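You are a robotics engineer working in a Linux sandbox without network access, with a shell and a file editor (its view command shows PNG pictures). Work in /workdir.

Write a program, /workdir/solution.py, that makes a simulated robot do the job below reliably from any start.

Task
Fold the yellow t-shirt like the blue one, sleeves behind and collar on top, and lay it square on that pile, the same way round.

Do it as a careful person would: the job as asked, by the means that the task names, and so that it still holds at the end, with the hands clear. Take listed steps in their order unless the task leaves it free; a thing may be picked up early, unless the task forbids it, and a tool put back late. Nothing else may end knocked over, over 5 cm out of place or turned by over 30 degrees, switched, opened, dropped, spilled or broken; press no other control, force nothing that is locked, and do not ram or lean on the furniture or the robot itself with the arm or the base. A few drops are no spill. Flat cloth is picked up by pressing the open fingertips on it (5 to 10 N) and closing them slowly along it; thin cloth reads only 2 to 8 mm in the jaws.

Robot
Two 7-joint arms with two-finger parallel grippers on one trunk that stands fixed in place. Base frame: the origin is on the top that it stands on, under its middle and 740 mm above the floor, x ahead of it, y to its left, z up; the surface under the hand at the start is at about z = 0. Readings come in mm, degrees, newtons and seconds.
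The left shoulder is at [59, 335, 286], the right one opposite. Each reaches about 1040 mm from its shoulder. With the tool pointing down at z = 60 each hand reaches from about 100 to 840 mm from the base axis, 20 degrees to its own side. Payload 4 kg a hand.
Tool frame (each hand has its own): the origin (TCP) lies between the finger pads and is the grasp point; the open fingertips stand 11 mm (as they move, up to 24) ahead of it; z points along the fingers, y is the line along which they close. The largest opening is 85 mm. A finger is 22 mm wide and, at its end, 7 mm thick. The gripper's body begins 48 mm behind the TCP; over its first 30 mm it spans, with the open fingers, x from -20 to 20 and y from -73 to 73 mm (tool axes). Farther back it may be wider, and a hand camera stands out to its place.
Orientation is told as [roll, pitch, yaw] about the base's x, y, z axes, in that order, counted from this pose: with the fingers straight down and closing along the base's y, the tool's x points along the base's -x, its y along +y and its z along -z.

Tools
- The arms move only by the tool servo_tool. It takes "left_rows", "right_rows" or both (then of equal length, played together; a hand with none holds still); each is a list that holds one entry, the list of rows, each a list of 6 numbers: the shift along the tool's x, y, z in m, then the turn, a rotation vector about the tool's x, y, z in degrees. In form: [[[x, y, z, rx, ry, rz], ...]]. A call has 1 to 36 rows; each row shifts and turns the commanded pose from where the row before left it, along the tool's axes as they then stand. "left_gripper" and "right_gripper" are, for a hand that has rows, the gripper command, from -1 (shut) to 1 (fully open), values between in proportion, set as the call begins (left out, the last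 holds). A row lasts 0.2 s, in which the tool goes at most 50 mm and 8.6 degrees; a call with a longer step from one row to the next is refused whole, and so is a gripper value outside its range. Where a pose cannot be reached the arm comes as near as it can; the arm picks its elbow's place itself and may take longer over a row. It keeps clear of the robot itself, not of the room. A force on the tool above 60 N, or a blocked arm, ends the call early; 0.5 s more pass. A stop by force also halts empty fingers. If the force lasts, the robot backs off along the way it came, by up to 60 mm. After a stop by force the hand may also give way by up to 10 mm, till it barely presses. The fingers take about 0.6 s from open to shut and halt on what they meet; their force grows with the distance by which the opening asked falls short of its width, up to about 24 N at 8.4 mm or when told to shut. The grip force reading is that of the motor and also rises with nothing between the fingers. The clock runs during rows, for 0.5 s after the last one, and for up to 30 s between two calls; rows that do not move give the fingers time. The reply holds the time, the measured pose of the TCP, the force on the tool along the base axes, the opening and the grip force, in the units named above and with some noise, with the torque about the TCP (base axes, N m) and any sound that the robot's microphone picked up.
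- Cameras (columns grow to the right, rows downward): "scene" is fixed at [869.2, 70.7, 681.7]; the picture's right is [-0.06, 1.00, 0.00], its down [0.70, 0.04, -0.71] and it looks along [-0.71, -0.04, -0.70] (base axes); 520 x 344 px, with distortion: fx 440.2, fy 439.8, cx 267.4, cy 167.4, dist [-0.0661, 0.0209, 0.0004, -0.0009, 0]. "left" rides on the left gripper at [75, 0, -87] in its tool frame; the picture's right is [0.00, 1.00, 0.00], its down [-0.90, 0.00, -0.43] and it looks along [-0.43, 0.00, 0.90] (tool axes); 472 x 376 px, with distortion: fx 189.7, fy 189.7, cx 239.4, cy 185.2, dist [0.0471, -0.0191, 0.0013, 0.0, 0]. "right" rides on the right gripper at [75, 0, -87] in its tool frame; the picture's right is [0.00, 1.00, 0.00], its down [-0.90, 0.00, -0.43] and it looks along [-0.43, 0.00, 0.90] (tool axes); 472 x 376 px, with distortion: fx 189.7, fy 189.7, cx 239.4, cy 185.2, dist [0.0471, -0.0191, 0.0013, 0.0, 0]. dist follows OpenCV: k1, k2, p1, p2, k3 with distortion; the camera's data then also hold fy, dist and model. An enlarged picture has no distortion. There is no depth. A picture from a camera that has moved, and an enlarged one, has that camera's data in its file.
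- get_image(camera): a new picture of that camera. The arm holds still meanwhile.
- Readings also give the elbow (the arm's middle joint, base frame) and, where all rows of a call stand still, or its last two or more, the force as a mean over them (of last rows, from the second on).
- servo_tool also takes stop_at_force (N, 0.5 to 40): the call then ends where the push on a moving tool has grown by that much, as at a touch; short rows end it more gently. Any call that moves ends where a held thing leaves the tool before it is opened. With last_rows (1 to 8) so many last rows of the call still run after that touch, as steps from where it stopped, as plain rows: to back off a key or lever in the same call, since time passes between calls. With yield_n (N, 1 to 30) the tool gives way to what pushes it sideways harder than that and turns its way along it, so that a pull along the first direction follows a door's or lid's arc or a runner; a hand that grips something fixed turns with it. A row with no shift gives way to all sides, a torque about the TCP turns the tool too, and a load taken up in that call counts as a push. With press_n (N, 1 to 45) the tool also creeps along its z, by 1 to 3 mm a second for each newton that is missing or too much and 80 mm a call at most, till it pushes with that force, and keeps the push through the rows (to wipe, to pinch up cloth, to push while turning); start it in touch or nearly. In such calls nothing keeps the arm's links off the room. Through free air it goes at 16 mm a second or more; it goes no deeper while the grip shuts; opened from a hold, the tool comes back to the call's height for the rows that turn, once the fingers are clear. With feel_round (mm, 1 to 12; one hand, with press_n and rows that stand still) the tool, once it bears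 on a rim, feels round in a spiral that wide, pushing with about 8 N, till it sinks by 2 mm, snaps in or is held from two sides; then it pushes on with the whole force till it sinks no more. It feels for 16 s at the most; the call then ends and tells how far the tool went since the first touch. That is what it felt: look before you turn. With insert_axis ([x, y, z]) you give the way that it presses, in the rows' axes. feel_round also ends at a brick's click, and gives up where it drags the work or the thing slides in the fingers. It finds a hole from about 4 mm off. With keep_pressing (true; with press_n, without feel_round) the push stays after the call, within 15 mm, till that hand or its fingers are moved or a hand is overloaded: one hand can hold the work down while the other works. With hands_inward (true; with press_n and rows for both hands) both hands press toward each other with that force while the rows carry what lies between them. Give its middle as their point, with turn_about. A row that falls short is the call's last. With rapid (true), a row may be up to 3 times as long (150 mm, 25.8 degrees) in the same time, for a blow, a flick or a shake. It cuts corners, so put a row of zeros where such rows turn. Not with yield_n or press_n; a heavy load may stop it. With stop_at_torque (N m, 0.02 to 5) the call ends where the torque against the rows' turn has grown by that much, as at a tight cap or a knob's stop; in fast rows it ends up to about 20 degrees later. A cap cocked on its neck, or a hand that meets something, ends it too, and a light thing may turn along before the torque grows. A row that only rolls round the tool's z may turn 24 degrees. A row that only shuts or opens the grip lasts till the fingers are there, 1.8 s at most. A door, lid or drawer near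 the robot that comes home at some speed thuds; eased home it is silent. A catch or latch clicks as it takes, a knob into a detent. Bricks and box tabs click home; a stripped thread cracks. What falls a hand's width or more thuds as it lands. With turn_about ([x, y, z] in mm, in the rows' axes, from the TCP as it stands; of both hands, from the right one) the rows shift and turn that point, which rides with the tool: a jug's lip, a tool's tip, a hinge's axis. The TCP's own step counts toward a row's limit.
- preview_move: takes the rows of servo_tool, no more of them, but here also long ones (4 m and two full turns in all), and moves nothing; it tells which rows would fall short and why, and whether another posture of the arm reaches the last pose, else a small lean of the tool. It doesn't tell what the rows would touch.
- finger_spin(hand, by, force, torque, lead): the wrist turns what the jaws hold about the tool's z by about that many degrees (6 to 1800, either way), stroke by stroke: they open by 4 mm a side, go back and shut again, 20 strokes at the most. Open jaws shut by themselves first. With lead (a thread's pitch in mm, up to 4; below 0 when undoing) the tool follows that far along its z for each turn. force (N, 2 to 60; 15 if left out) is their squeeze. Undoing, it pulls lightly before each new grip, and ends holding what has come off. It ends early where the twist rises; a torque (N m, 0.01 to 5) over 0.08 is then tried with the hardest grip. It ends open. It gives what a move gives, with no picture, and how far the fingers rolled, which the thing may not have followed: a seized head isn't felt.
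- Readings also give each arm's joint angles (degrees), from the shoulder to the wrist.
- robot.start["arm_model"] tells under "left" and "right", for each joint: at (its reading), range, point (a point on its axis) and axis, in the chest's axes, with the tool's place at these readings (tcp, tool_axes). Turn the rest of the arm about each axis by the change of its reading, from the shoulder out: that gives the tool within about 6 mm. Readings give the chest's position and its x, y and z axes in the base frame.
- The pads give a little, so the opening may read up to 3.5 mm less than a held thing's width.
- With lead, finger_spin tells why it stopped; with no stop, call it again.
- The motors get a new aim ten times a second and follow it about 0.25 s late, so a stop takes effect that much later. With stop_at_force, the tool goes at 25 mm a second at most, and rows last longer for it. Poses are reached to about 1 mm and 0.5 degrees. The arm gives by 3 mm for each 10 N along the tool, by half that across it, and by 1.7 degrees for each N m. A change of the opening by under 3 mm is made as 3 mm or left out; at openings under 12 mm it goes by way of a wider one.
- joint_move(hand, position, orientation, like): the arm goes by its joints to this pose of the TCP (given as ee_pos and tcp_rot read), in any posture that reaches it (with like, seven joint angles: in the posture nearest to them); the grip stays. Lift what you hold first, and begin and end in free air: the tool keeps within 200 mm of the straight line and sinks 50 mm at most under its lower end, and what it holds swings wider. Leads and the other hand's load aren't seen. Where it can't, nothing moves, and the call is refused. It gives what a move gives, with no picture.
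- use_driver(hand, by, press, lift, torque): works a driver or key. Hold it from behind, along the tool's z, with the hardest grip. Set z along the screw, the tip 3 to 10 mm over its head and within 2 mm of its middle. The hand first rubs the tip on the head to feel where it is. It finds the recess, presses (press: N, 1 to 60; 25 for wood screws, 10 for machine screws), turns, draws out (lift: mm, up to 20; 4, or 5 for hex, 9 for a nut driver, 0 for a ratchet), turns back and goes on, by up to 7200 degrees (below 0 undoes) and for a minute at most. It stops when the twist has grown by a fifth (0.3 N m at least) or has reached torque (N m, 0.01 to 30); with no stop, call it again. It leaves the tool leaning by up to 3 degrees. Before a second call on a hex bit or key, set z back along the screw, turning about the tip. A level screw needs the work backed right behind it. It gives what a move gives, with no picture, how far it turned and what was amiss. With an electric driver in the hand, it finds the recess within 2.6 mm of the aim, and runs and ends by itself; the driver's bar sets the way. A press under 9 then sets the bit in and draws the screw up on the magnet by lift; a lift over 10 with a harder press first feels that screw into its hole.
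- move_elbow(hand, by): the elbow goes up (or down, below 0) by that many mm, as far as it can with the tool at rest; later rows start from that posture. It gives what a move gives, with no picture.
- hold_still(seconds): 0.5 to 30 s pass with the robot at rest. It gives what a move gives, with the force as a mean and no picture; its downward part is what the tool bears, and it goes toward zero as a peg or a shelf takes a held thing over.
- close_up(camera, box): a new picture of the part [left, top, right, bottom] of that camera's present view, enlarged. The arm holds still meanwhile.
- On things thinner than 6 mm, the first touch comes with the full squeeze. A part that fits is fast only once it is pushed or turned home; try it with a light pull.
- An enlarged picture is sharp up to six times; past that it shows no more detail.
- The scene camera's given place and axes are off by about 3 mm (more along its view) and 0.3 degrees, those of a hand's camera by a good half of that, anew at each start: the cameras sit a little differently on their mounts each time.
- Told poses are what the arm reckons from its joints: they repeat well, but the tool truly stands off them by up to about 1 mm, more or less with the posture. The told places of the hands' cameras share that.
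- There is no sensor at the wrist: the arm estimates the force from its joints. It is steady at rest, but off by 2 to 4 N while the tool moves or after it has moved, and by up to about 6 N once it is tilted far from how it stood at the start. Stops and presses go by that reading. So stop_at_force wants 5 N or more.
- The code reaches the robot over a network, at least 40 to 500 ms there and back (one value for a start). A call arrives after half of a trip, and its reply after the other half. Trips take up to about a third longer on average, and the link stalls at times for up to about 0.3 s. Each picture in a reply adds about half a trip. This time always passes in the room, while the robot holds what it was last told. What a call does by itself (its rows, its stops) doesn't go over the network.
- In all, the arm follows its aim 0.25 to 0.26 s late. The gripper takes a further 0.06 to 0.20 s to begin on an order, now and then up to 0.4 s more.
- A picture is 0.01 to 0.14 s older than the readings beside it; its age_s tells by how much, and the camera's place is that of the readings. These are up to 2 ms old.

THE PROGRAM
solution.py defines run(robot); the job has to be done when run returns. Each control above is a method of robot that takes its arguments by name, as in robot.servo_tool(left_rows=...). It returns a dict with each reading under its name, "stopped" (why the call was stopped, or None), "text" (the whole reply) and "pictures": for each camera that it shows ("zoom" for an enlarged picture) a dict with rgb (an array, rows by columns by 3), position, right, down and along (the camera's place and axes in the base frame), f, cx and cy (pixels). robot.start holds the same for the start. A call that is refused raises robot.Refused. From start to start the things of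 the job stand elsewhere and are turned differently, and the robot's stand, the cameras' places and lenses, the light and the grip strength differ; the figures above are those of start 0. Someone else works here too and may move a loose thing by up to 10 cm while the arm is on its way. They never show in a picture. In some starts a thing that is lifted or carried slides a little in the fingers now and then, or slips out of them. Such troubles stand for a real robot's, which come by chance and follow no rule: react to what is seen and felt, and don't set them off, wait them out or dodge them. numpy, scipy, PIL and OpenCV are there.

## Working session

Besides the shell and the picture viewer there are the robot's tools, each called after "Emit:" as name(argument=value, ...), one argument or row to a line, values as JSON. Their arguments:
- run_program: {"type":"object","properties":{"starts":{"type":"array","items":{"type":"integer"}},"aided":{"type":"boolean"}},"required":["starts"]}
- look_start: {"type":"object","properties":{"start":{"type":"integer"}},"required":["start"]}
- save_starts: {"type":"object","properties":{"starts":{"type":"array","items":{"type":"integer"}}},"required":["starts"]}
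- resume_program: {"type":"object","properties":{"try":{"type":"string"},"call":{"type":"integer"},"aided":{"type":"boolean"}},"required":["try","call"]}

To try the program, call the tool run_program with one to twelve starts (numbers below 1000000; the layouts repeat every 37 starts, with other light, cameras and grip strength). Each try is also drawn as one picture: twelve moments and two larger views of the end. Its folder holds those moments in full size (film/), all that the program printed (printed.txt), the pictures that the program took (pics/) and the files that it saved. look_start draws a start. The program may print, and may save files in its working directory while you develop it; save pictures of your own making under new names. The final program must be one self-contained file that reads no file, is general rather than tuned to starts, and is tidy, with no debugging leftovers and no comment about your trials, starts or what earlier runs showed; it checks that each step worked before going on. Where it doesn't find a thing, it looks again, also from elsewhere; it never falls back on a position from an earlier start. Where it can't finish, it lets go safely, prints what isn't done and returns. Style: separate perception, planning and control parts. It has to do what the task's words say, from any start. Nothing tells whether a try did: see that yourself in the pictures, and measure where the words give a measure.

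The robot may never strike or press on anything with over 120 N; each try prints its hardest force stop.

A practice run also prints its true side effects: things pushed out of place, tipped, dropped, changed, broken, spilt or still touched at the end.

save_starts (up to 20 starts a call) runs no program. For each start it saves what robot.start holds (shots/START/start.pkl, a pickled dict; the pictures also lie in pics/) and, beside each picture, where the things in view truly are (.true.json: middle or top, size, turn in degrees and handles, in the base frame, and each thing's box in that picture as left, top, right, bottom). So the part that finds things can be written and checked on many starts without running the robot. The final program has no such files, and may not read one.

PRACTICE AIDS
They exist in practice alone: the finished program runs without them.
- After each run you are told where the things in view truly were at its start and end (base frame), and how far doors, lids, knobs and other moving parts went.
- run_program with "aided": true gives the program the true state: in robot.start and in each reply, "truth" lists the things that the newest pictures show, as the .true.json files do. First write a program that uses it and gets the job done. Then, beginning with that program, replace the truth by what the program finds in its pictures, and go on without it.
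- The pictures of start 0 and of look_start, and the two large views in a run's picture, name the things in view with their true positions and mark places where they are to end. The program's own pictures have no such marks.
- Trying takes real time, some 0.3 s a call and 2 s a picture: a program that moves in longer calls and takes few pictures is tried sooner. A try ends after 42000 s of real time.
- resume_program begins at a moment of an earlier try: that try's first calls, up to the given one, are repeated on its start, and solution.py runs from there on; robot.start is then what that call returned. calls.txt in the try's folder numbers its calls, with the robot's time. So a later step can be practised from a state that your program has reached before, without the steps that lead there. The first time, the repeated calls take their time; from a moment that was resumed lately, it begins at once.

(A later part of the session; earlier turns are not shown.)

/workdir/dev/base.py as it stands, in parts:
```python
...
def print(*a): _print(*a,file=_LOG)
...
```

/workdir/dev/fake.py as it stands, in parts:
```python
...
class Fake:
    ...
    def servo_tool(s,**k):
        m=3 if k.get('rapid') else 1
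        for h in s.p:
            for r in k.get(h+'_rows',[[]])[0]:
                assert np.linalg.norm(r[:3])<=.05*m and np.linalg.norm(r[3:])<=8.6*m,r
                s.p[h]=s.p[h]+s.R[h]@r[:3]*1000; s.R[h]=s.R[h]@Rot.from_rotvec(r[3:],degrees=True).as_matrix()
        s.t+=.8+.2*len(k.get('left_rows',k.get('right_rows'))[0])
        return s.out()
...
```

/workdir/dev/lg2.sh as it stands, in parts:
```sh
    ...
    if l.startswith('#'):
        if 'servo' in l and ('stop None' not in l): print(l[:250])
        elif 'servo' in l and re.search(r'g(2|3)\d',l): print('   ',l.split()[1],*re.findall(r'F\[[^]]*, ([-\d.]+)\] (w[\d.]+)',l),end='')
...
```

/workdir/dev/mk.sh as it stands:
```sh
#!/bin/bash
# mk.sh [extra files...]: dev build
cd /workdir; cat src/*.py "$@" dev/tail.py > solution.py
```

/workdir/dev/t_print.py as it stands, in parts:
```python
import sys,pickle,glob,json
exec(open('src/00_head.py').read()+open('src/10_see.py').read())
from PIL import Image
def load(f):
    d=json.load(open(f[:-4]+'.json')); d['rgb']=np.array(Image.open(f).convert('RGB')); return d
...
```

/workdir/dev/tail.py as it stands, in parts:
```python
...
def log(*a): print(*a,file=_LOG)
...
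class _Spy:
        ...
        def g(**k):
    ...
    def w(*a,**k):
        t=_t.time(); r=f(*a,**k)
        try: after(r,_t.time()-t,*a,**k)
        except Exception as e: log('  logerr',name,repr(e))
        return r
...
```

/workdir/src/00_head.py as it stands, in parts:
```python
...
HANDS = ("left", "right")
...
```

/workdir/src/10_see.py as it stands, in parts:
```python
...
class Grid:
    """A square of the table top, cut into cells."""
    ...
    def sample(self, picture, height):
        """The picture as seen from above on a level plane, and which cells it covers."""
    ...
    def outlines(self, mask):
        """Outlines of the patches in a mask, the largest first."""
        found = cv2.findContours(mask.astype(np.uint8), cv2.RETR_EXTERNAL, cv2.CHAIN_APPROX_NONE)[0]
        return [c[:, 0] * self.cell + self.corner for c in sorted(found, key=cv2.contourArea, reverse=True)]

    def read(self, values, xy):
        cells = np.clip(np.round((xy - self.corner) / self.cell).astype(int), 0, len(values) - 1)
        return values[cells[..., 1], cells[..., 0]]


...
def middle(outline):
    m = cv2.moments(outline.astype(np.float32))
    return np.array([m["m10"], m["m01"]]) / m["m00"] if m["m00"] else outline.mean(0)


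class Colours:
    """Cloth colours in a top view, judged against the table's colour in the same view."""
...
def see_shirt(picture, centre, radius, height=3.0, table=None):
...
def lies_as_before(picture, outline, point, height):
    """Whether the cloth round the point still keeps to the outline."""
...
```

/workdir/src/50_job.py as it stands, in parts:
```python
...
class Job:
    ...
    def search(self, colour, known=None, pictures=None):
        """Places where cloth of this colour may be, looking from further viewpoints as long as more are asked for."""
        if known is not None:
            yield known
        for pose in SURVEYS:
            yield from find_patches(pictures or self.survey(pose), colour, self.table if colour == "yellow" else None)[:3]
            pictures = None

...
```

View /workdir/runs/018_start1998/film.png

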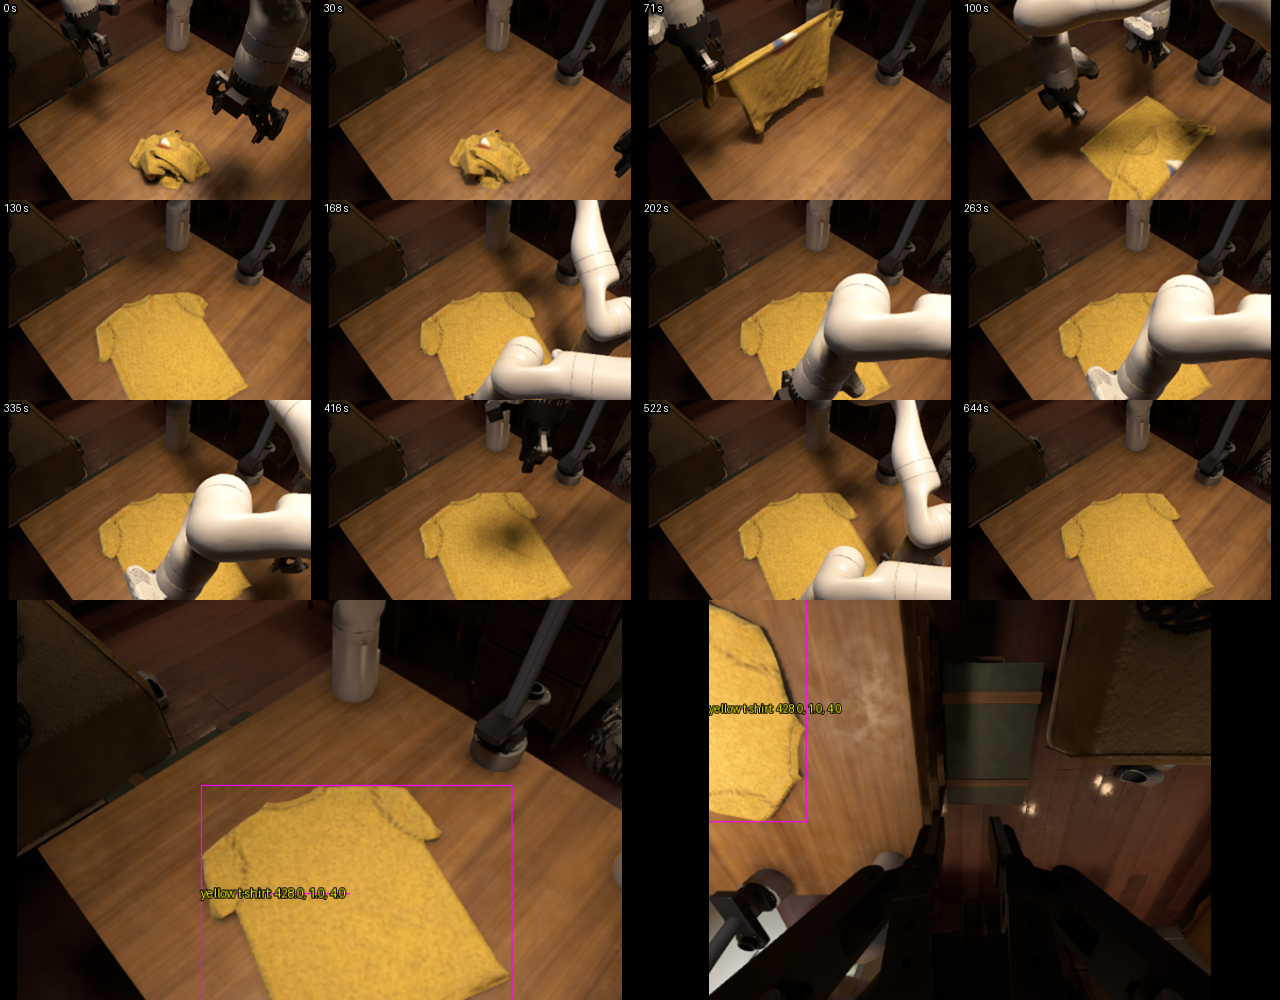

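```bash
cd /workdir
cat > dev/looks.py <<'E'
"""looks.py OUT COLS CELL files...: top views of kept looks with the outline"""
import sys,pickle,glob
exec(open('src/00_head.py').read()+open('src/10_see.py').read())
out,cols,cell=sys.argv[1],int(sys.argv[2]),float(sys.argv[3]); tiles=[]
fs=sys.argv[4:]; L=[pickle.load(open(f,'rb')) for f in fs]; R=max(k['r'] for k in L)
for f,k in zip(fs,L):
    s=see_shirt(k['p'],k['c'],k['r'],k['h'],k['table']); g=Grid(middle(s.outline) if s else k['c'],R+10,cell)
    rgb,seen=g.sample(k['p'],k['h']); im=np.ascontiguousarray((np.clip(rgb*(200/np.percentile(rgb[seen],98)),0,255)*(.4+.6*seen[...,None])).astype('u1')[...,::-1])
    if s: cv2.polylines(im,[np.round((s.outline-g.corner)/cell).astype(int)],True,(255,0,0),1)
    im=np.ascontiguousarray(im[::-1]); cv2.putText(im,f.split('start')[1][:-9],(2,14),0,.5,(255,255,255)); tiles.append(im)
n=min(len(t) for t in tiles); tiles=[t[:n,:n] for t in tiles]
while len(tiles)%cols: tiles.append(tiles[0]*0)
cv2.imwrite(out,np.vstack([np.hstack(tiles[i:i+cols]) for i in range(0,len(tiles),cols)]))
E
for s in 1998 2001 2000 2011; do echo $s; grep -E "SHIRT|MATCH|MOVED|SPREAD|PULL|STOP|REFUSED|HEM None|END" runs/018_start$s/log.txt | cut -c1-90 | sed 's/np\.//;s/  */ /g' | tr '\n' ';' | cut -c1-2100; echo; done
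```

```text
1998
 SHIRT k01 (30367, True_, 285); HEM None;== SPREAD [[421.0, 132.0], [548.0, -39.0]] cost 0.0 plan 0.2 (402,-125,90.0);# 21 servo 200s t 70.9 STOP stopped in row 4 (left hand): the force on the tool changed l; SHIRT k02 (90941, True_, 0); SHIRT k03 (142383, False_, 0); SHIRT k04 (143246, True_, 0); MATCH (389,-212,72.3) 7.5 50.0 [-238. 102.]; SHIRT k05 (142608, False_, 0); SHIRT k06 (143453, True_, 0); MATCH (359,-202,69.4) 7.5 48.4 [238. 102.]; SHIRT k07 (142349, False_, 0); SHIRT k08 (143364, True_, 0); MATCH (367,-202,70.5) 7.6 48.8 [238. 102.]; MOVED? k09; SHIRT k10 (142609, False_, 0); SHIRT k11 (143507, True_, 0); SHIRT k12 (142421, False_, 0); SHIRT k13 (143433, True_, 0); MATCH (364,-200,69.9) 8.0 48.0 [238. 102.]; MOVED? k14; SHIRT k15 (142348, False_, 0); SHIRT k16 (143452, True_, 0); SHIRT k17 (143105, False_, 0); SHIRT k18 (143860, True_, 0); MATCH (363,-200,70.0) 7.5 45.5 [238. 102.]; MOVED? k19; SHIRT k20 (143543, False_, 0); SHIRT k21 (143886, True_, 0); SHIRT k22 (143012, False_, 0); SHIRT k23 (144029, True_, 0); MATCH (369,-201,70.7) 7.6 44.4 [238. 102.]; MOVED? k24; SHIRT k25 (143385, False_, 0); SHIRT k26 (144029, True_, 0); SHIRT k27 (142145, False_, 0); SHIRT k28 (142883, True_, 0); MATCH (364,-201,70.1) 8.8 43.3 [238. 102.]; REFUSED joint_move right it found no way there; nothing moved; SHIRT k29 (143238, False_, 0); SHIRT k30 (144183, True_, 0); MATCH (360,-196,69.7) 8.2 44.8 [238. 102.]; MOVED? k31;END real 2509 s;

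2001
 SHIRT k01 (29679, True_, 231); HEM None;== SPREAD [[307.0, 116.0], [426.0, -59.0]] cost 0.3 plan 1.2 (282,-125,90.0);# 21 servo 191s t 70.6 STOP stopped in row 4 (left hand): the held thing left the tool; l; SHIRT k02 (22235, True_, 0); HEM None;== SPREAD [[416.0, 31.0], [453.0, -139.0]] cost 0.5 plan 1.5 (282,-125,90.0);# 37 servo 115s t 121.7 STOP stopped in row 2 (left hand): the force on the tool changed ; SHIRT k03 (40942, True_, 29); HEM None;== SPREAD [[165.0, 156.0], [433.0, 51.0]] cost 0.1 plan 0.8 (282,-125,90.0);# 52 servo 100s t 166.0 STOP stopped in row 3 (left hand): the force on the tool changed ; SHIRT k04 (60733, True_, 0); HEM None;== SPREAD [[403.0, 30.0], [122.0, 85.0]] cost 0.2 plan 0.8 (282,-125,90.0); SHIRT k05 (90913, True_, 0); HEM None;== SPREAD [[65.0, 167.0], [496.0, -26.0]] cost 0.2 plan 1.0 (282,-125,90.0); SHIRT k06 (86197, True_, 0); HEM None;== SPREAD [[520.0, 157.0], [169.0, -116.0]] cost 0.2 plan 0.8 (282,-125,90.0); SHIRT k07 (103545, True_, 0); SHIRT k08 (135884, False_, 0); SHIRT k09 (135781, True_, 0); MATCH (256,-207,74.4) 11.1 49.7 [-238. 102.]; SHIRT k10 (138577, False_, 0); SHIRT k11 (138810, True_, 0); MATCH (259,-204,74.3) 9.3 46.9 [-238. 102.]; SHIRT k12 (139142, False_, 0); SHIRT k13 (139030, True_, 0); MATCH (256,-213,74.1) 9.2 48.9 [238. 102.]; SHIRT k14 (142036, False_, 0); SHIRT k15 (142093, True_, 0); MATCH (269,-225,76.8) 7.9 48.6 [238. 102.]; SHIRT k16 (142465, False_, 0); SHIRT k17 (142323, True_, 0); MATCH (279,-234,78.2) 7.7 45.9 [-238. 102.]; SHIRT k18 (143500, False_, 0); SHIRT k19 (143489, True_, 0); MATCH (278,-235,78.0) 7.7 46.5 [-238. 102.]; SHIRT k20 (143283, False_, 0); SHIRT k21 (139422, True_, 0); MATCH (282,-227,78.8) 8.6 48.6 [-238. 102.];END real 4183 s;

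2000
 SHIRT k01 (30694, True_, 238); HEM None;== SPREAD [[157.0, -60.0], [361.0, -137.0]] cost 0.6 plan 1.2 (302,49,255.0);# 22 servo 204s t 70.2 STOP stopped in row 4 (left hand): the held thing left the tool; l; SHIRT k02 (31900, False_, 443); SHIRT k03 (33116, True_, 603); HEM None;== SPREAD [[403.0, 27.0], [311.0, -204.0]] cost 0.5 plan 0.9 (302,49,255.0);# 41 servo 163s t 131.2 STOP stopped in row 4 (left hand): the force on the tool changed ; SHIRT k04 (89653, True_, 0); HEM None;== SPREAD [[43.0, -169.0], [462.0, -34.0]] cost 0.5 plan 1.1 (302,49,255.0); SHIRT k05 (99178, True_, 177); SHIRT k06 (118022, False_, 0); SHIRT k07 (118943, True_, 0); MATCH (416,-277,147.1) 27.8 81.9 [-238. 102.]; SHIRT k08 (122221, True_, 0); SHIRT k09 (136678, False_, 0); SHIRT k10 (138489, True_, 0); MATCH (430,-269,150.0) 8.0 65.5 [-238. 102.]; SHIRT k11 (124884, True_, 0); SHIRT k12 (140557, False_, 0); SHIRT k13 (141950, True_, 0); MATCH (421,-295,146.0) 8.0 46.4 [238. 102.]; SHIRT k14 (126009, True_, 0); SHIRT k15 (142805, False_, 0); SHIRT k16 (143883, True_, 0); MATCH (426,-307,145.2) 7.7 43.3 [238. 102.]; SHIRT k17 (125834, True_, 0); SHIRT k18 (141949, False_, 0); SHIRT k19 (142826, True_, 0); MATCH (414,-307,144.2) 9.0 44.4 [238. 102.]; SHIRT k20 (127728, True_, 0);END real 3775 s;

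2011
 SHIRT k01 (30365, True_, 236); HEM None;== SPREAD [[226.0, 161.0], [253.0, -50.0]] cost 1.3 plan 2.0 (239,237,290.0);# 21 servo 303s t 71.7 STOP stopped in row 4 (left hand): the force on the tool changed l; SHIRT k02 (89301, True_, 650); SHIRT k03 (136211, True_, 0); MATCH (382,-121,115.5) 8.6 44.9 [205. 178.]; REFUSED joint_move left it found no way there; nothing moved; REFUSED joint_move left it found no way there; nothing moved; SHIRT k04 (142270, True_, 0); MATCH (376,-131,115.5) 6.1 42.2 [-238. 102.]; REFUSED joint_move left it found no way there; nothing moved; REFUSED joint_move left it found no way there; nothing moved; SHIRT k05 (146197, True_, 0); MATCH (370,-133,114.4) 5.9 38.7 [-238. 102.]; REFUSED joint_move left it found no way there; nothing moved; REFUSED joint_move left it found no way there; nothing moved; SHIRT k06 (141460, True_, 0); MATCH (376,-128,115.4) 5.5 50.8 [238. 102.]; SHIRT k07 (139081, True_, 0); MATCH (377,-131,115.2) 8.3 54.7 [238. 102.]; REFUSED joint_move left it found no way there; nothing moved; REFUSED joint_move left it found no way there; nothing moved; SHIRT k08 (140480, True_, 0); MATCH (371,-133,114.7) 7.1 52.3 [238. 102.]; SHIRT k09 (140703, True_, 0); MATCH (369,-133,114.8) 7.2 51.9 [238. 102.]; REFUSED joint_move left it found no way there; nothing moved; REFUSED joint_move left it found no way there; nothing moved; SHIRT k10 (141647, True_, 0); MATCH (374,-130,115.0) 7.1 49.2 [238. 102.]; SHIRT k11 (141563, True_, 0); MATCH (371,-133,114.7) 6.9 49.0 [238. 102.]; REFUSED joint_move left it found no way there; nothing moved; REFUSED joint_move left it found no way there; nothing moved; SHIRT k12 (141852, True_, 0); MATCH (372,-131,114.5) 7.6 48.7 [238. 102.]; REFUSED joint_move left it found no way there; nothing moved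; REFUSED joint_move left it found no way there; nothing moved; SHIRT k13 (141065, True_, 0); MATCH (370,-130,114.1) 8.3 48.1 [238. 102.]; REFUSED joint_move left it found no way there; nothing moved; REFUSED joint_move left it found no way there; nothing moved; SHIRT k14 (141788, True_, 0); MATCH (366,
```

```bash
cd /workdir && R=runs/018_start; python3 dev/looks.py tmp/m.jpg 5 2 ${R}1998/k{02,04,06,30}_look.pkl ${R}2011/k{02,03,05,07}_look.pkl ${R}2000/k{03,04,05,07,10,19}_look.pkl ${R}2001/k{03,04,05,06,07,09}_look.pkl
```

```text
(no output)
```

View /workdir/tmp/m.jpg

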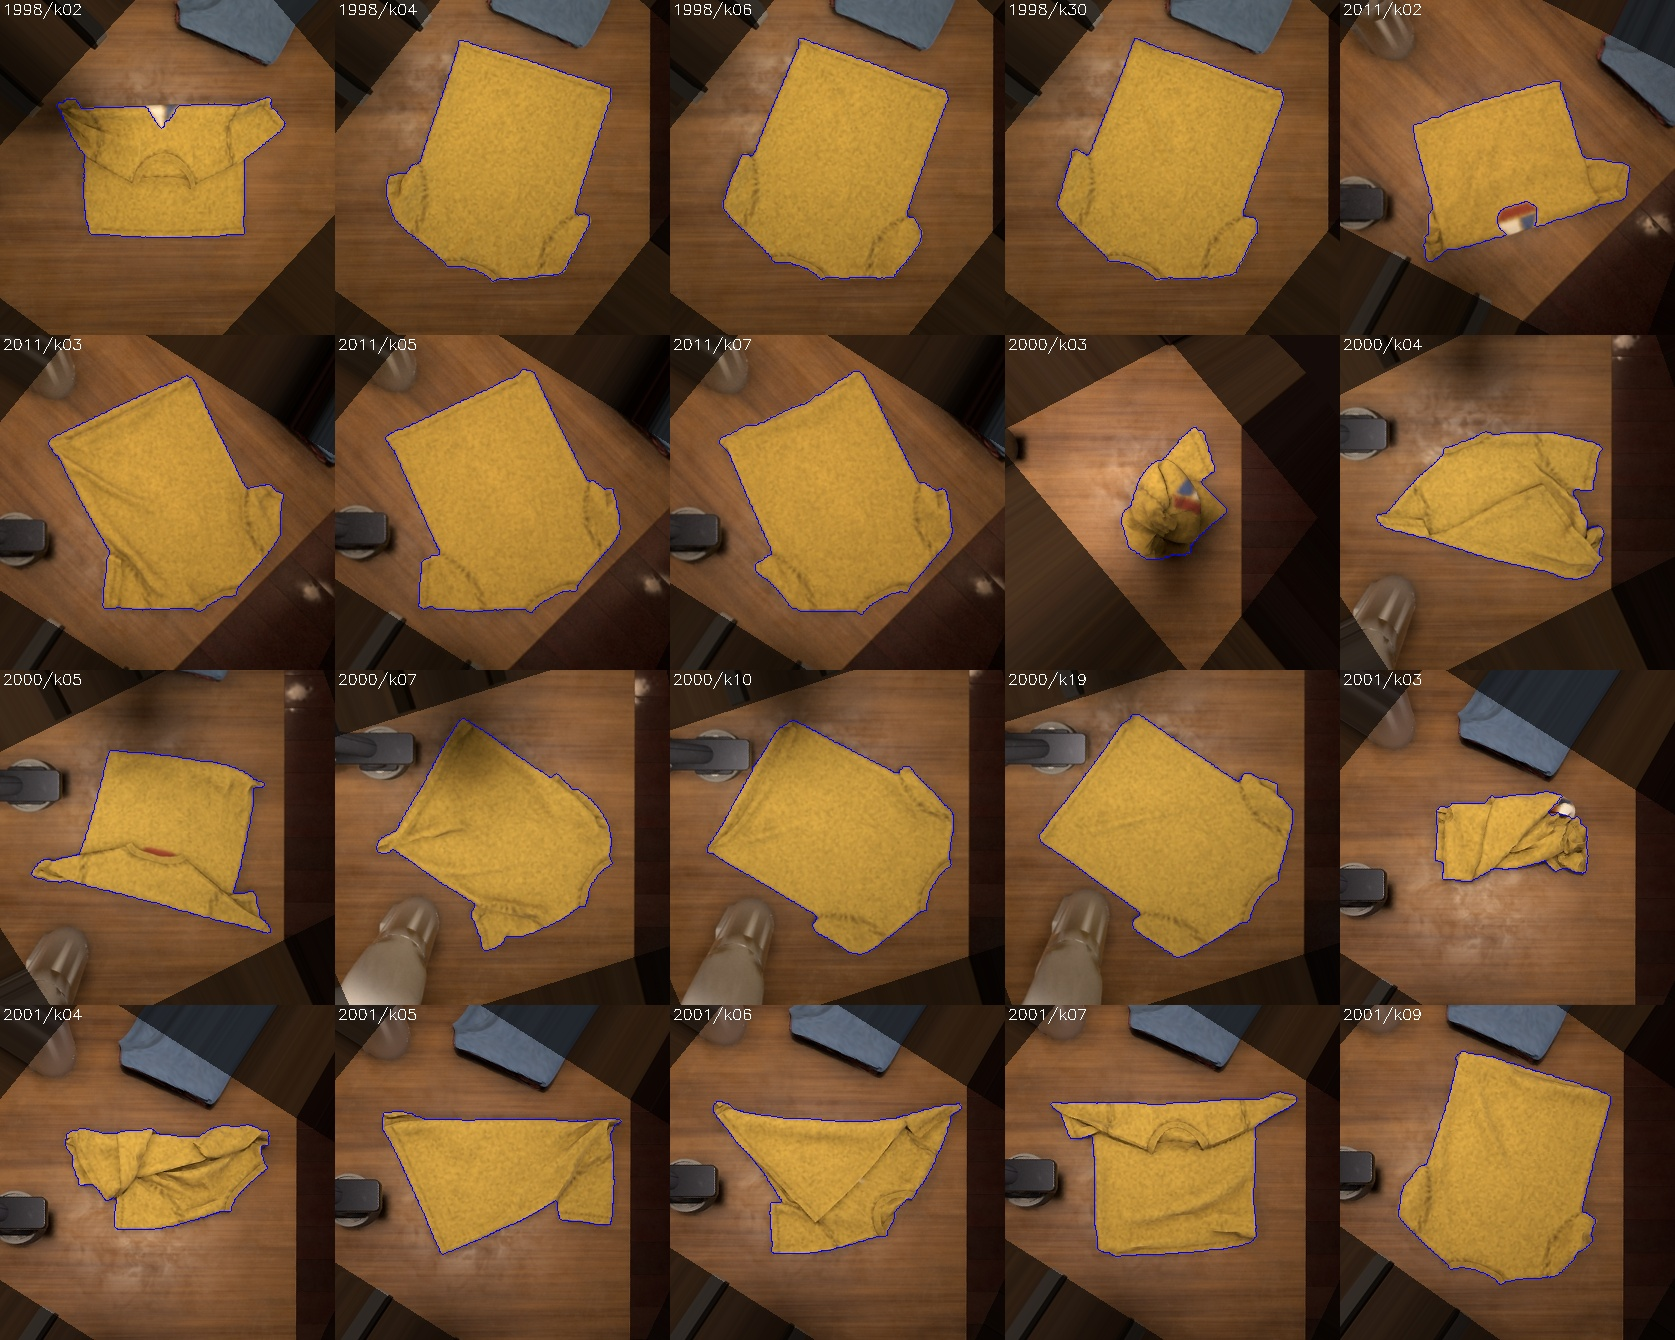

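```bash
cd /workdir && cat > dev/lg.sh <<'E'
#!/bin/bash
# lg.sh RUN_DIR FROM TO : compact log between call numbers
awk -v a=$2 -v b=$3 '/^#/{n=$2} n>=a&&n<=b' /workdir/runs/$1/log.txt | grep -v "^# [0-9]* pic" | sed 's/np\.//g;s/stopped in //;s/, /,/g;s/  */ /g' | cut -c1-${4:-190}
E
dev/lg.sh 018_start2001 17 24; dev/lg.sh 018_start2000 18 25; dev/lg.sh 018_start2011 17 22;  grep -B3 -A8 -m1 REFUSED runs/018_start2011/log.txt | grep -v " pic " | cut -c1-170; grep "servo" runs/018_start2001/log.txt | grep -B1 "STOP" | cut -c1-200 | tail -5
```

```text
# 17 servo 3s t 52.2 l[308,116,56] F[-1.2,1.5,-0.4] w34.4 r[425,-60,54] F[0.2,-0.1,1.1] w34.4
# 18 servo 7s t 53.5 l[307,116,28] F[-0.8,1.4,2.5] w34.4 r[425,-59,26] F[0.6,0.0,5.8] w34.9
# 19 servo 211s t 60.0 l[307,115,29] F[-2.0,1.5,4.8] w7.1 r[426,-58,27] F[2.1,0.7,5.6] w4.8
# 20 servo 105s t 63.8 l[183,-130,433] F[-1.5,0.4,-2.1] w6.3 r[389,-133,434] F[0.3,1.3,0.5] w4.4
# 21 servo 191s t 70.6 STOP row 4 (left hand): the held thing left the tool; l[60,-133,337] F[-1.6,0.8,-1.7] w0.0 r[513,-133,336] F[-0.5,-1.6,-1.3] w4.4
# 22 servo 144s t 74.3 l[71,150,30] F[-0.3,2.8,-2.9] w0.0 r[500,155,32] F[-1.5,0.0,1.6] w4.4
# 23 servo 98s t 80.8 l[307,116,36] F[0.7,-1.3,-1.6] w0.0 r[427,-60,43] F[-3.4,-1.9,17.6] w4.4
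# 24 servo 85s t 83.3 l[307,116,196] F[-0.5,1.0,-2.2] w27.9 r[426,-60,194] F[0.6,-0.3,-0.9] w28.3
# 18 servo 1s t 52.1 l[157,-61,56] F[0.1,-0.6,2.1] w34.5 r[360,-136,54] F[0.7,-0.1,1.3] w33.5
# 19 servo 6s t 53.4 l[157,-62,28] F[-0.5,1.7,9.3] w34.8 r[361,-136,26] F[-1.3,0.0,5.0] w34.1
# 20 servo 135s t 60.0 l[157,-62,29] F[-0.5,-0.8,8.8] w7.2 r[361,-135,27] F[-0.8,-0.1,5.8] w3.6
# 21 servo 125s t 63.3 l[204,87,433] F[-0.8,-1.0,2.7] w6.8 r[408,26,434] F[0.7,0.1,-0.1] w3.6
# 22 servo 204s t 70.2 STOP row 4 (left hand): the held thing left the tool; l[88,114,335] F[0.1,1.0,2.5] w0.0 r[528,-5,338] F[-0.4,0.2,-0.8] w3.6
# 23 servo 87s t 73.9 l[25,-167,32] F[-0.3,0.8,1.6] w0.0 r[442,-278,32] F[1.7,1.3,1.7] w3.6
# 24 servo 165s t 79.8 l[157,-61,37] F[-0.2,0.0,3.2] w0.0 r[361,-137,40] F[-0.3,-0.8,19.5] w3.6
# 25 servo 46s t 82.6 l[158,-60,196] F[-0.3,0.3,3.2] w27.9 r[361,-137,194] F[2.4,1.3,1.1] w26.4
# 17 servo 3s t 52.1 l[225,160,56] F[0.1,0.9,0.7] w34.5 r[253,-49,54] F[-0.2,1.6,-0.8] w34.5
# 18 servo 9s t 53.2 l[225,160,29] F[-0.6,-0.6,9.1] w34.8 r[253,-50,26] F[-2.2,0.6,2.9] w34.8
# 19 servo 208s t 59.6 l[224,160,30] F[-2.1,-0.3,10.3] w7.2 r[253,-48,26] F[-0.9,0.2,6.2] w5.2
# 20 servo 191s t 64.9 l[142,215,432] F[0.5,-0.2,0.9] w4.1 r[337,271,433] F[-1.7,2.1,0.1] w3.2
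# 21 servo 303s t 71.7 STOP row 4 (left hand): the force on the tool changed l[39,172,344] F[3.7,0.7,-0.9] w4.1 r[439,308,343] F[-4.3,-0.4,0.0] w3.2
# 22 servo 78s t 74.5 l[144,-94,31] F[1.6,-0.5,4.7] w4.1 r[525,42,33] F[-2.4,0.1,1.3] w3.2
# 48 servo 55s t 145.4  l[324, 325, 26] F[0.0, -1.9, 6.8] w2.3 r[57, 199, 26] F[0.4, -0.1, 1.5] w2.3
# 49 servo 113s t 153.0  l[325, 309, 32] F[-2.1, -0.5, -0.2] w2.0 r[54, 185, 33] F[1.1, 1.6, 0.9] w2.0
# 50 servo 11s t 154.5  l[310, 338, 57] F[-0.1, 0.7, -0.9] w28.1 r[40, 213, 38] F[1.2, 0.9, -0.4] w28.1
  REFUSED joint_move left it found no way there; nothing moved
  REFUSED joint_move left it found no way there; nothing moved
# 51 joint 7s t 161.6  r[380, -521, 324] F[-2.4, 2.5, -0.3] w28.1
# 52 joint 2s t 165.2  l[381, 520, 324] F[0.6, -1.8, -1.3] w28.1
# 53 joint 3s t 169.9  r[208, -101, 537] F[-1.1, -0.5, 1.2] w28.1
  SHIRT k04 (142270, np.True_, 0)
  MATCH (376,-131,115.5) 6.1 42.2 [-238.  102.]
  HEM [[321.0, 330.0], [42.0, 195.0]]
# 36 servo 170s t 118.4  l[370, -128, 434] F[-0.2, 1.0, 0.4] w4.8 r[199, -133, 433] F[0.3, 0.1, -0.6] w3.1
# 37 servo 115s t 121.7 STOP stopped in row 2 (left hand): the force on the tool changed  l[413, -128, 404] F[-3.7, -0.9, -0.6] w4.8 r[156, -133, 403] F[3.3, 0.0, 0.0] w3.1
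--
# 51 servo 110s t 161.2  l[147, -129, 434] F[-0.5, -0.4, -1.8] w3.1 r[426, -131, 434] F[-0.4, 0.0, 0.0] w4.0
# 52 servo 100s t 166.0 STOP stopped in row 3 (left hand): the force on the tool changed  l[87, -131, 364] F[3.2, 1.7, -1.9] w3.1 r[487, -131, 364] F[-4.9, 1.1, -0.6] w4.0
```

```bash
cd /workdir && cat > dev/t_hover.py <<'E'
import sys,pickle,glob
exec(open('src/00_head.py').read()+open('src/10_see.py').read())
tiles=[]
for f in sys.argv[1:]:
    p,o,pt,h=pickle.load(open(f,'rb')); g=Grid(pt,220,1.5); rgb,seen=g.sample(p,h); c=Colours(rgb,seen)
    im=np.ascontiguousarray((rgb*(.4+.6*seen[...,None])).astype('u1')[...,::-1]); cv2.polylines(im,[np.round((o-g.corner)/1.5).astype(int)],True,(255,0,0),1)
    for q in g.outlines(c.yellow): cv2.polylines(im,[np.round((q-g.corner)/1.5).astype(int)],True,(0,0,255),1)
    tiles.append(im[::-1]); print(f,lies_as_before(p,o,pt,h))
cv2.imwrite('tmp/m.jpg',np.hstack(tiles))
E
ls runs/018*/k*hover.pkl; python3 dev/t_hover.py $(ls runs/018*/k*hover.pkl | head -4)
```

```text
runs/018_start1998/k09_hover.pkl
runs/018_start1998/k14_hover.pkl
runs/018_start1998/k19_hover.pkl
runs/018_start1998/k24_hover.pkl
runs/018_start1998/k31_hover.pkl
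runs/018_start1998/k09_hover.pkl False
runs/018_start1998/k14_hover.pkl False
runs/018_start1998/k19_hover.pkl False
runs/018_start1998/k24_hover.pkl False
```

View /workdir/tmp/m.jpg

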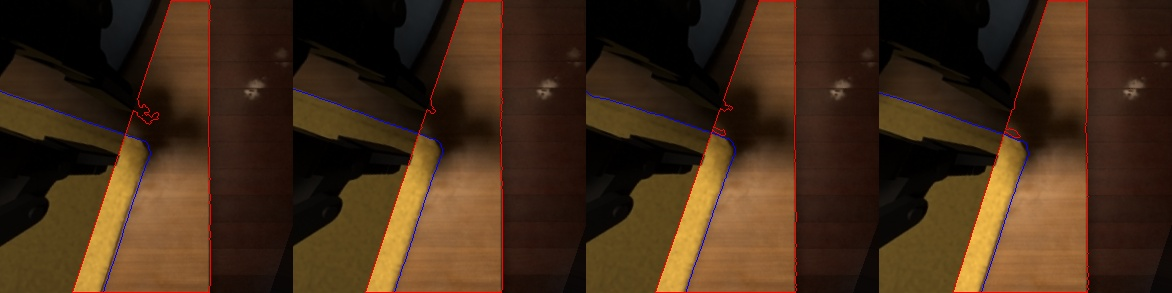

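```bash
cd /workdir && sed -n 17,23p runs/018_start2001/calls.txt | cut -c1-400; for d in runs/007* runs/008* runs/013* runs/015*; do (cat $d/log.txt 2>/dev/null || cat $d/printed.txt) | grep -E '^# [34] ' | sed -E 's/ l \[[^]]*\] z[0-9.]* F\[[^]]*\]/ L/; s/ r \[[^]]*\] z[0-9.]* F\[[^]]*\]/ R/; s/servo_tool [0-9.]*s//; s/stop None//' | tr '\n' ' ' | cut -c1-170; echo " $d"; done; grep -h "servo" runs/018_*/log.txt | awk '{t=$6; d=t-p; p=t; if (d>5 && d<7.5 && $0 ~ /, 2[4-9]\]/) print}' | wc -l
```

```text
17 52.2 s servo_tool
18 53.5 s servo_tool
19 60.0 s servo_tool
20 63.8 s servo_tool
21 70.6 s servo_tool
22 74.3 s servo_tool
23 80.8 s servo_tool
# 3  clock 9.5 rows 1  L w6.5 g25.1 R w3.0 g32.8 # 4  clock 11.5 rows 6  L w6.1 g24.1 R w3.0 g32.7 
 runs/007_start111
# 3  clock 12.8 rows 2  L w7.2 g7.4 R w3.2 g39.9 # 4  clock 15.0 rows 6  L w7.2 g6.6 R w3.2 g39.8 
 runs/007_start222
# 3  clock 13.3 rows 2  L w7.2 g7.2 R w4.1 g9.5 # 4  clock 15.4 rows 6  L w6.7 g6.4 R w4.1 g9.1 
 runs/007_start37
# 3  clock 9.6 rows 1  L w6.5 g24.2 R w3.0 g32.8 # 4  clock 14.8 rows 20  L w6.5 g23.2 R w3.0 g32.7 
 runs/008_start111
# 3  clock 13.2 rows 1  L w6.4 g19.0 R w4.3 g5.6 # 4  clock 18.2 rows 20  L w6.4 g18.4 R w4.1 g4.5 
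 runs/008_start148
# 3  clock 8.5 rows 1  L w6.0 g24.6 R w3.2 g25.2 # 4  clock 13.5 rows 20  L w6.0 g24.4 R w3.2 g24.8 
 runs/008_start185
# 3  clock 13.6 rows 1  L w7.2 g10.0 R w4.3 g5.2 # 4  clock 19.0 rows 20  L w6.8 g9.7 R w2.9 g39.6 
 runs/008_start222
# 3  clock 13.1 rows 1  L w7.7 g5.9 R w3.2 g26.2 # 4  clock 18.1 rows 20  L w7.1 g5.0 R w3.2 g25.6 
 runs/008_start259
# 3  clock 13.4 rows 1  L w6.9 g9.5 R w2.7 g43.5 # 4  clock 18.5 rows 20  L w6.3 g8.1 R w2.7 g43.4 
 runs/008_start296
# 3  clock 12.0 rows 1  L w7.7 g5.3 R w3.2 g29.9 # 4  clock 17.0 rows 20  L w7.7 g5.3 R w3.2 g29.8 
 runs/008_start333
# 3  clock 8.7 rows 1  L w5.5 g30.5 R w3.2 g30.7 # 4  clock 13.8 rows 20  L w5.5 g30.7 R w3.2 g30.3 
 runs/008_start37
# 3  clock 9.8 rows 1  L w6.5 g14.8 R w3.1 g26.9 # 4  clock 14.7 rows 20  L w6.5 g15.0 R w3.1 g26.9 
 runs/008_start370
# 3  clock 13.4 rows 1  L w7.7 g6.9 R w5.2 g2.9 # 4  clock 18.7 rows 20  L w7.3 g5.1 R w3.1 g27.5 
 runs/008_start74
# 3  clock 9.6 rows 1  L w6.5 g24.6 R w3.0 g32.7 # 4  clock 14.7 rows 20  L w6.1 g23.1 R w3.0 g32.7 
 runs/013_start111
# 3  clock 12.5 rows 1  L w7.1 g10.3 R w5.2 g3.7 # 4  clock 17.8 rows 20  L w6.9 g9.7 R w3.2 g26.7 
 runs/013_start148
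# 3  clock 9.5 rows 1  L w6.1 g22.0 R w3.2 g30.7 # 4  clock 14.6 rows 20  L w6.1 g21.8 R w3.2 g30.3 
 runs/013_start37
# 3  clock 12.6 rows 1  L w7.3 g7.5 R w4.5 g6.4 # 4  clock 17.8 rows 20  L w7.3 g6.4 R w3.8 g5.4 
 runs/013_start74
# 3  clock 9.6 rows 1  L w6.5 g25.1 R w3.0 g32.8 # 4  clock 14.6 rows 20  L w6.1 g24.3 R w3.0 g32.7 
 runs/015_start111
# 3  clock 12.3 rows 1  L w6.4 g19.3 R w4.8 g7.1 # 4  clock 17.4 rows 20  L w6.4 g18.5 R w4.3 g6.1 
 runs/015_start148
# 3  clock 9.5 rows 1  L w6.1 g22.0 R w3.2 g30.7 # 4  clock 14.7 rows 20  L w6.1 g21.8 R w3.2 g30.3 
 runs/015_start37
# 3  clock 12.6 rows 1  L w7.3 g7.5 R w4.5 g6.4 # 4  clock 17.8 rows 20  L w7.3 g6.4 R w3.8 g5.4 
 runs/015_start74
8
```

```bash
cd /workdir && cat > dev/x1.py <<'E'
def run(robot):
    z=[[[0,0,0,0,0,0]]*2]; up=[[[0,0,-.002,0,0,0]]*2]
    def show(n,r): print(n,r['clock'],[(r[h+'_width'],r[h+'_grasp_force'],r[h+'_ft_force'][2]) for h in HANDS],r['text'][:300] if n=='start' else '')
    show('start',robot.start)
    show('again',robot.servo_tool(left_rows=z,right_rows=z,left_gripper=-1,right_gripper=-1))
    show('up',robot.servo_tool(left_rows=up,right_rows=up,left_gripper=-1,right_gripper=-1))
    show('-.99',robot.servo_tool(left_rows=z,right_rows=z,left_gripper=-.99,right_gripper=-.99))
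    show('again',robot.servo_tool(left_rows=z,right_rows=z,left_gripper=-1,right_gripper=-1))
E
dev/mk.sh dev/x1.py; for s in 74 148; do grep -E "^# .*servo" runs/015_start$s/log.txt | awk '{t=$6; d=t-p; p=t; if ($8==5 && d>2 ) printf "%.1f ", d}'; echo; done
```

```text
2.2 6.5 7.1 32.2 2.1 31.6 2.2 16.8 2.3 
2.2 12.8 6.5 7.1 
```

Emit:
resume_program(
  try="runs/018_start2001",
  call=19,
  aided=true,
)

```text
start 2001: the program ran to its end; ended at 65 s after 4 calls; force stops 0; side effects: child tee is still touched; picture: runs/019_start2001/film.png
truly, at the start (base frame, mm): yellow t-shirt middle [360.0, 15.0, 31.0], its own corners (two of the hem, then the upper outer ends) [[392.0, 18.0, 2.0], [366.0, 32.0, 1.0], [312.0, 110.0, 1.0], [357.0, -89.0, 2.0]], the middle of its top edge [313.0, -7.0, 2.0], 21% lying open; folded blue t-shirt middle [313.0, 337.0, 31.0], turned 64.0 degrees; folded red t-shirt middle [309.0, 344.0, 10.0], turned 61.0 degrees
truly, at the end (base frame, mm): yellow t-shirt middle [361.0, 15.0, 30.0], its own corners (two of the hem, then the upper outer ends) [[392.0, 18.0, 2.0], [366.0, 32.0, 1.0], [311.0, 110.0, 8.0], [376.0, -94.0, 1.0]], the middle of its top edge [313.0, -7.0, 2.0], 20% lying open; folded blue t-shirt middle [313.0, 337.0, 31.0], turned 64.0 degrees; folded red t-shirt middle [309.0, 344.0, 10.0], turned 61.0 degrees
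start 60.0 [(7.1, 5.2, 4.8), (4.8, 4.4, 5.6)] clock: 60.0
left_ee_pos: [307.2, 114.6, 28.7]
left_tcp_rot: [0.1, -16.7, 124.2]
left_ft_force: [-2.0, 1.5, 4.8]
left_moment: [-0.25, 0.1, 0.07]
left_width: 7.1
left_grasp_force: 5.2
left_joint angles: [43.6, 40.5, -0.6, 112.8, 5.3, 43.2, 7.4]
left_elbow: [261.9, 146.1, 606.1]
right_ee_pos: [426.1, -
again 61.1 [(7.1, 5.3, 4.8), (4.8, 4.5, 5.6)] 
up 62.2 [(6.7, 4.4, -1.4), (4.8, 3.6, 0.0)] 
-.99 63.3 [(6.7, 4.1, -1.8), (4.8, 4.2, 0.0)] 
again 64.5 [(6.7, 4.8, -1.8), (4.8, 4.0, -0.1)]
```

```bash
cd /workdir && python3 - <<'E'
import re,glob
for d in sorted(glob.glob('runs/01[358]_*')):
    p=0; out=[]; pw=[]
    for l in open(d+'/log.txt'):
        m=re.search(r'(?:clock|s t) ([\d.]+)',l)
        if not l.startswith('#') or not m: continue
        t=float(m[1]); w=[float(x) for x in re.findall(r' w([\d.]+)',l)]; g=re.findall(r' g([\d.]+)',l); F=re.findall(r'F\[[^,]*,[^,]*, ([^\]]*)\]',l)
        if 'servo' in l and w and pw and min(w)<12 and min(pw)>20: out.append('%.0fs %s%s F%s'%(t-p,'/'.join('%.1f'%x for x in w),' g'+'/'.join(x.split('.')[0] for x in g) if g else '','/'.join(x.split('.')[0] for x in F)))
        p=t; pw=w or pw
    print(d[5:],' | '.join(out[:7]))
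E
```

```text
013_start111 2s 6.5/3.0 g24/32 F7/6 | 2s 3.0/2.3 g32/32 F9/8 | 2s 2.3/2.3 g32/33 F7/7 | 1s 0.0/0.0 g26/26 F2/0 | 6s 4.6/1.9 g3/32 F4/13 | 2s 5.3/8.4 g33/25 F2/8
013_start148 6s 7.1/5.2 g10/3 F6/7 | 2s 2.4/2.4 g27/26 F10/12 | 7s 6.9/5.6 g3/2 F9/10 | 3s 0.0/0.0 g20/19 F-0/-0 | 2s 0.0/0.0 g21/21 F3/-5 | 2s 0.0 g21 F-0
013_start37 2s 6.1/3.2 g22/30 F6/6 | 2s 3.2/2.3 g30/31 F9/8 | 2s 2.9/3.2 g30/30 F8/20 | 2s 0.0/0.0 g24/23 F1/-0 | 2s 2.3/1.2 g30/31 F3/10 | 2s 2.9/1.7 g30/30 F-0/-0
013_start74 6s 7.3/4.5 g7/6 F7/7 | 2s 2.8/3.1 g28/27 F9/11 | 7s 2.8/4.9 g27/5 F13/11 | 2s 0.0/0.0 g22/20 F-1/0 | 2s 2.8/2.8 g28/27 F6/14 | 2s 3.8 g28 F4
015_start111 2s 6.5/3.0 g25/32 F5/7 | 2s 1.5/1.9 g32/33 F3/5 | 7s 6.5/3.0 g3/32 F8/6 | 2s 3.0/3.0 g33/32 F6/5 | 2s 3.4/3.4 g32/32 F9/9 | 2s 8.7/7.6 g33/29 F7/7
015_start148 6s 6.4/4.8 g19/7 F5/7 | 6s 5.6/2.0 g3/26 F2/2 | 7s 3.6/4.8 g26/3 F2/3 | 1s 0.0/0.0 g21/21 F-12/10 | 2s 0.0/0.0 g21/21 F-0/-1 | 4s 0.0/0.0 g21/22 F0/-1
015_start37 2s 6.1/3.2 g22/30 F6/6 | 2s 2.9/2.3 g30/31 F3/0 | 2s 2.3/2.3 g31/30 F4/3 | 2s 2.3/2.9 g30/30 F6/2 | 2s 3.2/2.3 g30/30 F8/6 | 2s 6.1/6.1 g30/30 F10/7
015_start74 6s 7.3/4.5 g7/6 F7/7 | 6s 3.8/2.4 g4/27 F2/4 | 7s 3.1/3.1 g28/28 F3/15 | 2s 3.5/2.8 g28/27 F10/3 | 2s 0.3/4.5 g27/27 F14/18 | 2s 2.1 g26 F7
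018_start1998 2s 4.3/3.6 F9/7 | 2s 1.7/2.4 F2/8 | 2s 1.7/1.9 F2/5 | 2s 1.7/2.4 F3/7 | 2s 1.9/1.9 F4/5 | 2s 2.4/2.4 F3/7 | 2s 1.9/1.9 F1/6
018_start2000 7s 7.2/3.6 F8/5 | 7s 3.6/7.2 F1/8 | 2s 3.6/3.2 F7/6 | 2s 4.0/2.0 F9/0 | 2s 3.2/2.3 F14/4 | 2s 2.9/2.3 F8/5 | 2s 2.9/2.3 F5/2
018_start2001 6s 7.1/4.8 F4/5 | 3s 6.1/3.6 F5/7 | 6s 6.3/4.0 F8/4 | 7s 3.6/4.0 F11/3 | 6s 5.7/2.7 F1/4 | 6s 3.1/4.4 F2/7 | 2s 3.1/4.0 F5/6
018_start2011 6s 7.2/5.2 F10/6 | 2s 1.7/1.7 F3/1 | 2s 2.3/2.3 F6/1 | 2s 2.3/2.0 F4/3 | 2s 2.9/1.7 F2/5 | 2s 2.0/2.0 F1/4 | 2s 2.3/2.3 F2/4
```

```bash
cd /workdir && cat > dev/x1.py <<'E'
def run(robot):
    z=[[[0,0,0,0,0,0]]*2]
    def show(n,r): print(n,r['clock'],[(r[h+'_width'],r[h+'_grasp_force'],r[h+'_ft_force'][2]) for h in HANDS])
    g=13/42.5-1
    show('13',robot.servo_tool(left_rows=z,right_rows=z,left_gripper=g,right_gripper=g))
    show('shut',robot.servo_tool(left_rows=z,right_rows=z,left_gripper=-1,right_gripper=-1))
E
dev/mk.sh dev/x1.py
```

```text
(no output)
```

Emit:
resume_program(
  try="runs/018_start2001",
  call=19,
  aided=true,
)

```text
start 2001: the program ran to its end; ended at 68 s after 2 calls; force stops 0; side effects: child tee is still touched; picture: runs/020_start2001/film.png
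truly, at the start (base frame, mm): yellow t-shirt middle [360.0, 15.0, 31.0], its own corners (two of the hem, then the upper outer ends) [[392.0, 18.0, 2.0], [366.0, 32.0, 1.0], [312.0, 110.0, 1.0], [357.0, -89.0, 2.0]], the middle of its top edge [313.0, -7.0, 2.0], 21% lying open; folded blue t-shirt middle [313.0, 337.0, 31.0], turned 64.0 degrees; folded red t-shirt middle [309.0, 344.0, 10.0], turned 61.0 degrees
truly, at the end (base frame, mm): yellow t-shirt middle [361.0, 16.0, 30.0], its own corners (two of the hem, then the upper outer ends) [[392.0, 18.0, 2.0], [366.0, 32.0, 1.0], [311.0, 110.0, 7.0], [376.0, -93.0, 1.0]], the middle of its top edge [313.0, -7.0, 2.0], 20% lying open; folded blue t-shirt middle [313.0, 337.0, 31.0], turned 64.0 degrees; folded red t-shirt middle [309.0, 344.0, 10.0], turned 61.0 degrees
13 61.7 [(12.8, 0.1, 0.2), (12.8, 0.1, 2.1)]
shut 67.7 [(6.3, 7.1, 0.0), (4.4, 6.2, 2.0)]
```

```bash
cd /workdir
grep -l preview runs/*/solution.py; grep -h -i -A3 "preview\|short" runs/*/printed.txt runs/*/log.txt | cut -c1-500 | head -12; grep -n "take cost" runs/018_start2011/log.txt | head -4;  dev/lg.sh 018_start2011 30 36
```

```text
runs/004_start0/solution.py
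runs/014_start37/solution.py
# 8 preview_move 0.3s clock None stop None pics [] [('l', None, None, None, None)]
{'stopped': None, 'text': 'left hand would fall short: row 1 (row 1: joint 6, 7 at its end (1 is at the shoulder); short by 415.0 mm and 0.0 degrees; no clear posture reaches the last pose from here)', 'left hand would fall short': 'row 1 (row 1: joint 6, 7 at its end (1 is at the shoulder); short by 415.0 mm and 0.0 degrees; no clear posture reaches the last pose from here)', 'truth': [{'name': 'yellow t-shirt', 'centre': [473.0, 36.0, 31.0], 'corners': [[537.0, -59.0, 7.0], [563.0, 46.0, 74.0]
--
    TEXT ['right hand out of reach, approached as far as the arm can: row 16 (row 16: joint 4 at its end (1 is at the shoulder); short by 31.0 mm and 1.0 degrees)']
   Y {'centre': [340.0, -66.0, 13.0], 'top_z': 50.0, 'own_corners': [[540.0, -195.0, 2.0], [506.0, 98.0, 4.0], [261.0, 141.0, 12.0], [281.0, -331.0, 36.0]], 'lies_open': 0.63, 'neck': [349.0, -89.0, 2.0]}
# 10 servo_tool 17.2s clock 29.7 rows 7 stop None l [379, 250, 380, 0, 0, 0] z380.4 F[-3.2, -0.2, -2.7] w40.0 g0.0 r [382, -92, 452, 0, 20, 0] z451.6 F[1.9, -0.3, 1.4] w40.3 g0.1
# 11 get_image 0.7s right
--
    TEXT ['right hand out of reach, approached as far as the arm can: row 16 (row 16: joint 4 at its end (1 is at the shoulder); short by 32.0 mm and 1.0 degrees)']
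   Y {'centre': [344.0, -66.0, 13.0], 'top_z': 52.0, 'own_corners': [[545.0, -194.0, 2.0], [509.0, 102.0, 2.0], [262.0, 142.0, 13.0], [283.0, -336.0, 35.0]], 'lies_open': 0.64, 'neck': [357.0, -88.0, 4.0]}
# 10 servo_tool 15.3s clock 28.5 rows 7 stop None l [380, 250, 380, 0, 0, 0] z379.7 F[1.3, 0.2, -0.9] w40.0 g0.2 r [380, -91, 451, 0, 20, 0] z450.9 F[-0.4, -0.6, -0.5] w40.0 g0.0
# 11 get_image 0.6s right
17:== take cost 2.0 {'left': [225, 168, 3, -83, -2, 17], 'right': [253, -49, 0, -83, 0, 1]}
36:== take cost 4.9 {'right': [388, 240, 0, 197, 0, 0], 'left': [116, 157, 6, 17, 36, 11]}
53:== take cost 0.5 {'left': [322, 326, 1, 26, -4, -2], 'right': [57, 199, 0, 26, 0, 0]}
73:== take cost 0.5 {'left': [316, 323, 1, 26, -4, -2], 'right': [49, 194, 0, 26, 0, 0]}
# 30 joint 6s t 105.0 r[388,240,194] F[-1.0,0.2,0.7] w28.4
# 33 servo 2s t 107.3 l[102,152,56] F[0.3,-1.1,-0.9] w33.9 r[386,239,54] F[0.6,1.9,-0.9] w34.5
# 34 servo 17s t 108.4 l[103,153,27] F[0.9,-0.6,2.1] w33.9 r[387,239,25] F[-0.4,0.0,1.1] w34.5
# 35 servo 61s t 110.3 l[103,151,27] F[0.5,-0.7,3.9] w1.7 r[387,238,26] F[-0.1,1.3,1.9] w1.7
# 36 servo 199s t 119.3 l[325,309,33] F[0.3,-1.1,-1.4] w1.7 r[54,183,34] F[0.1,1.3,-0.8] w1.7
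```

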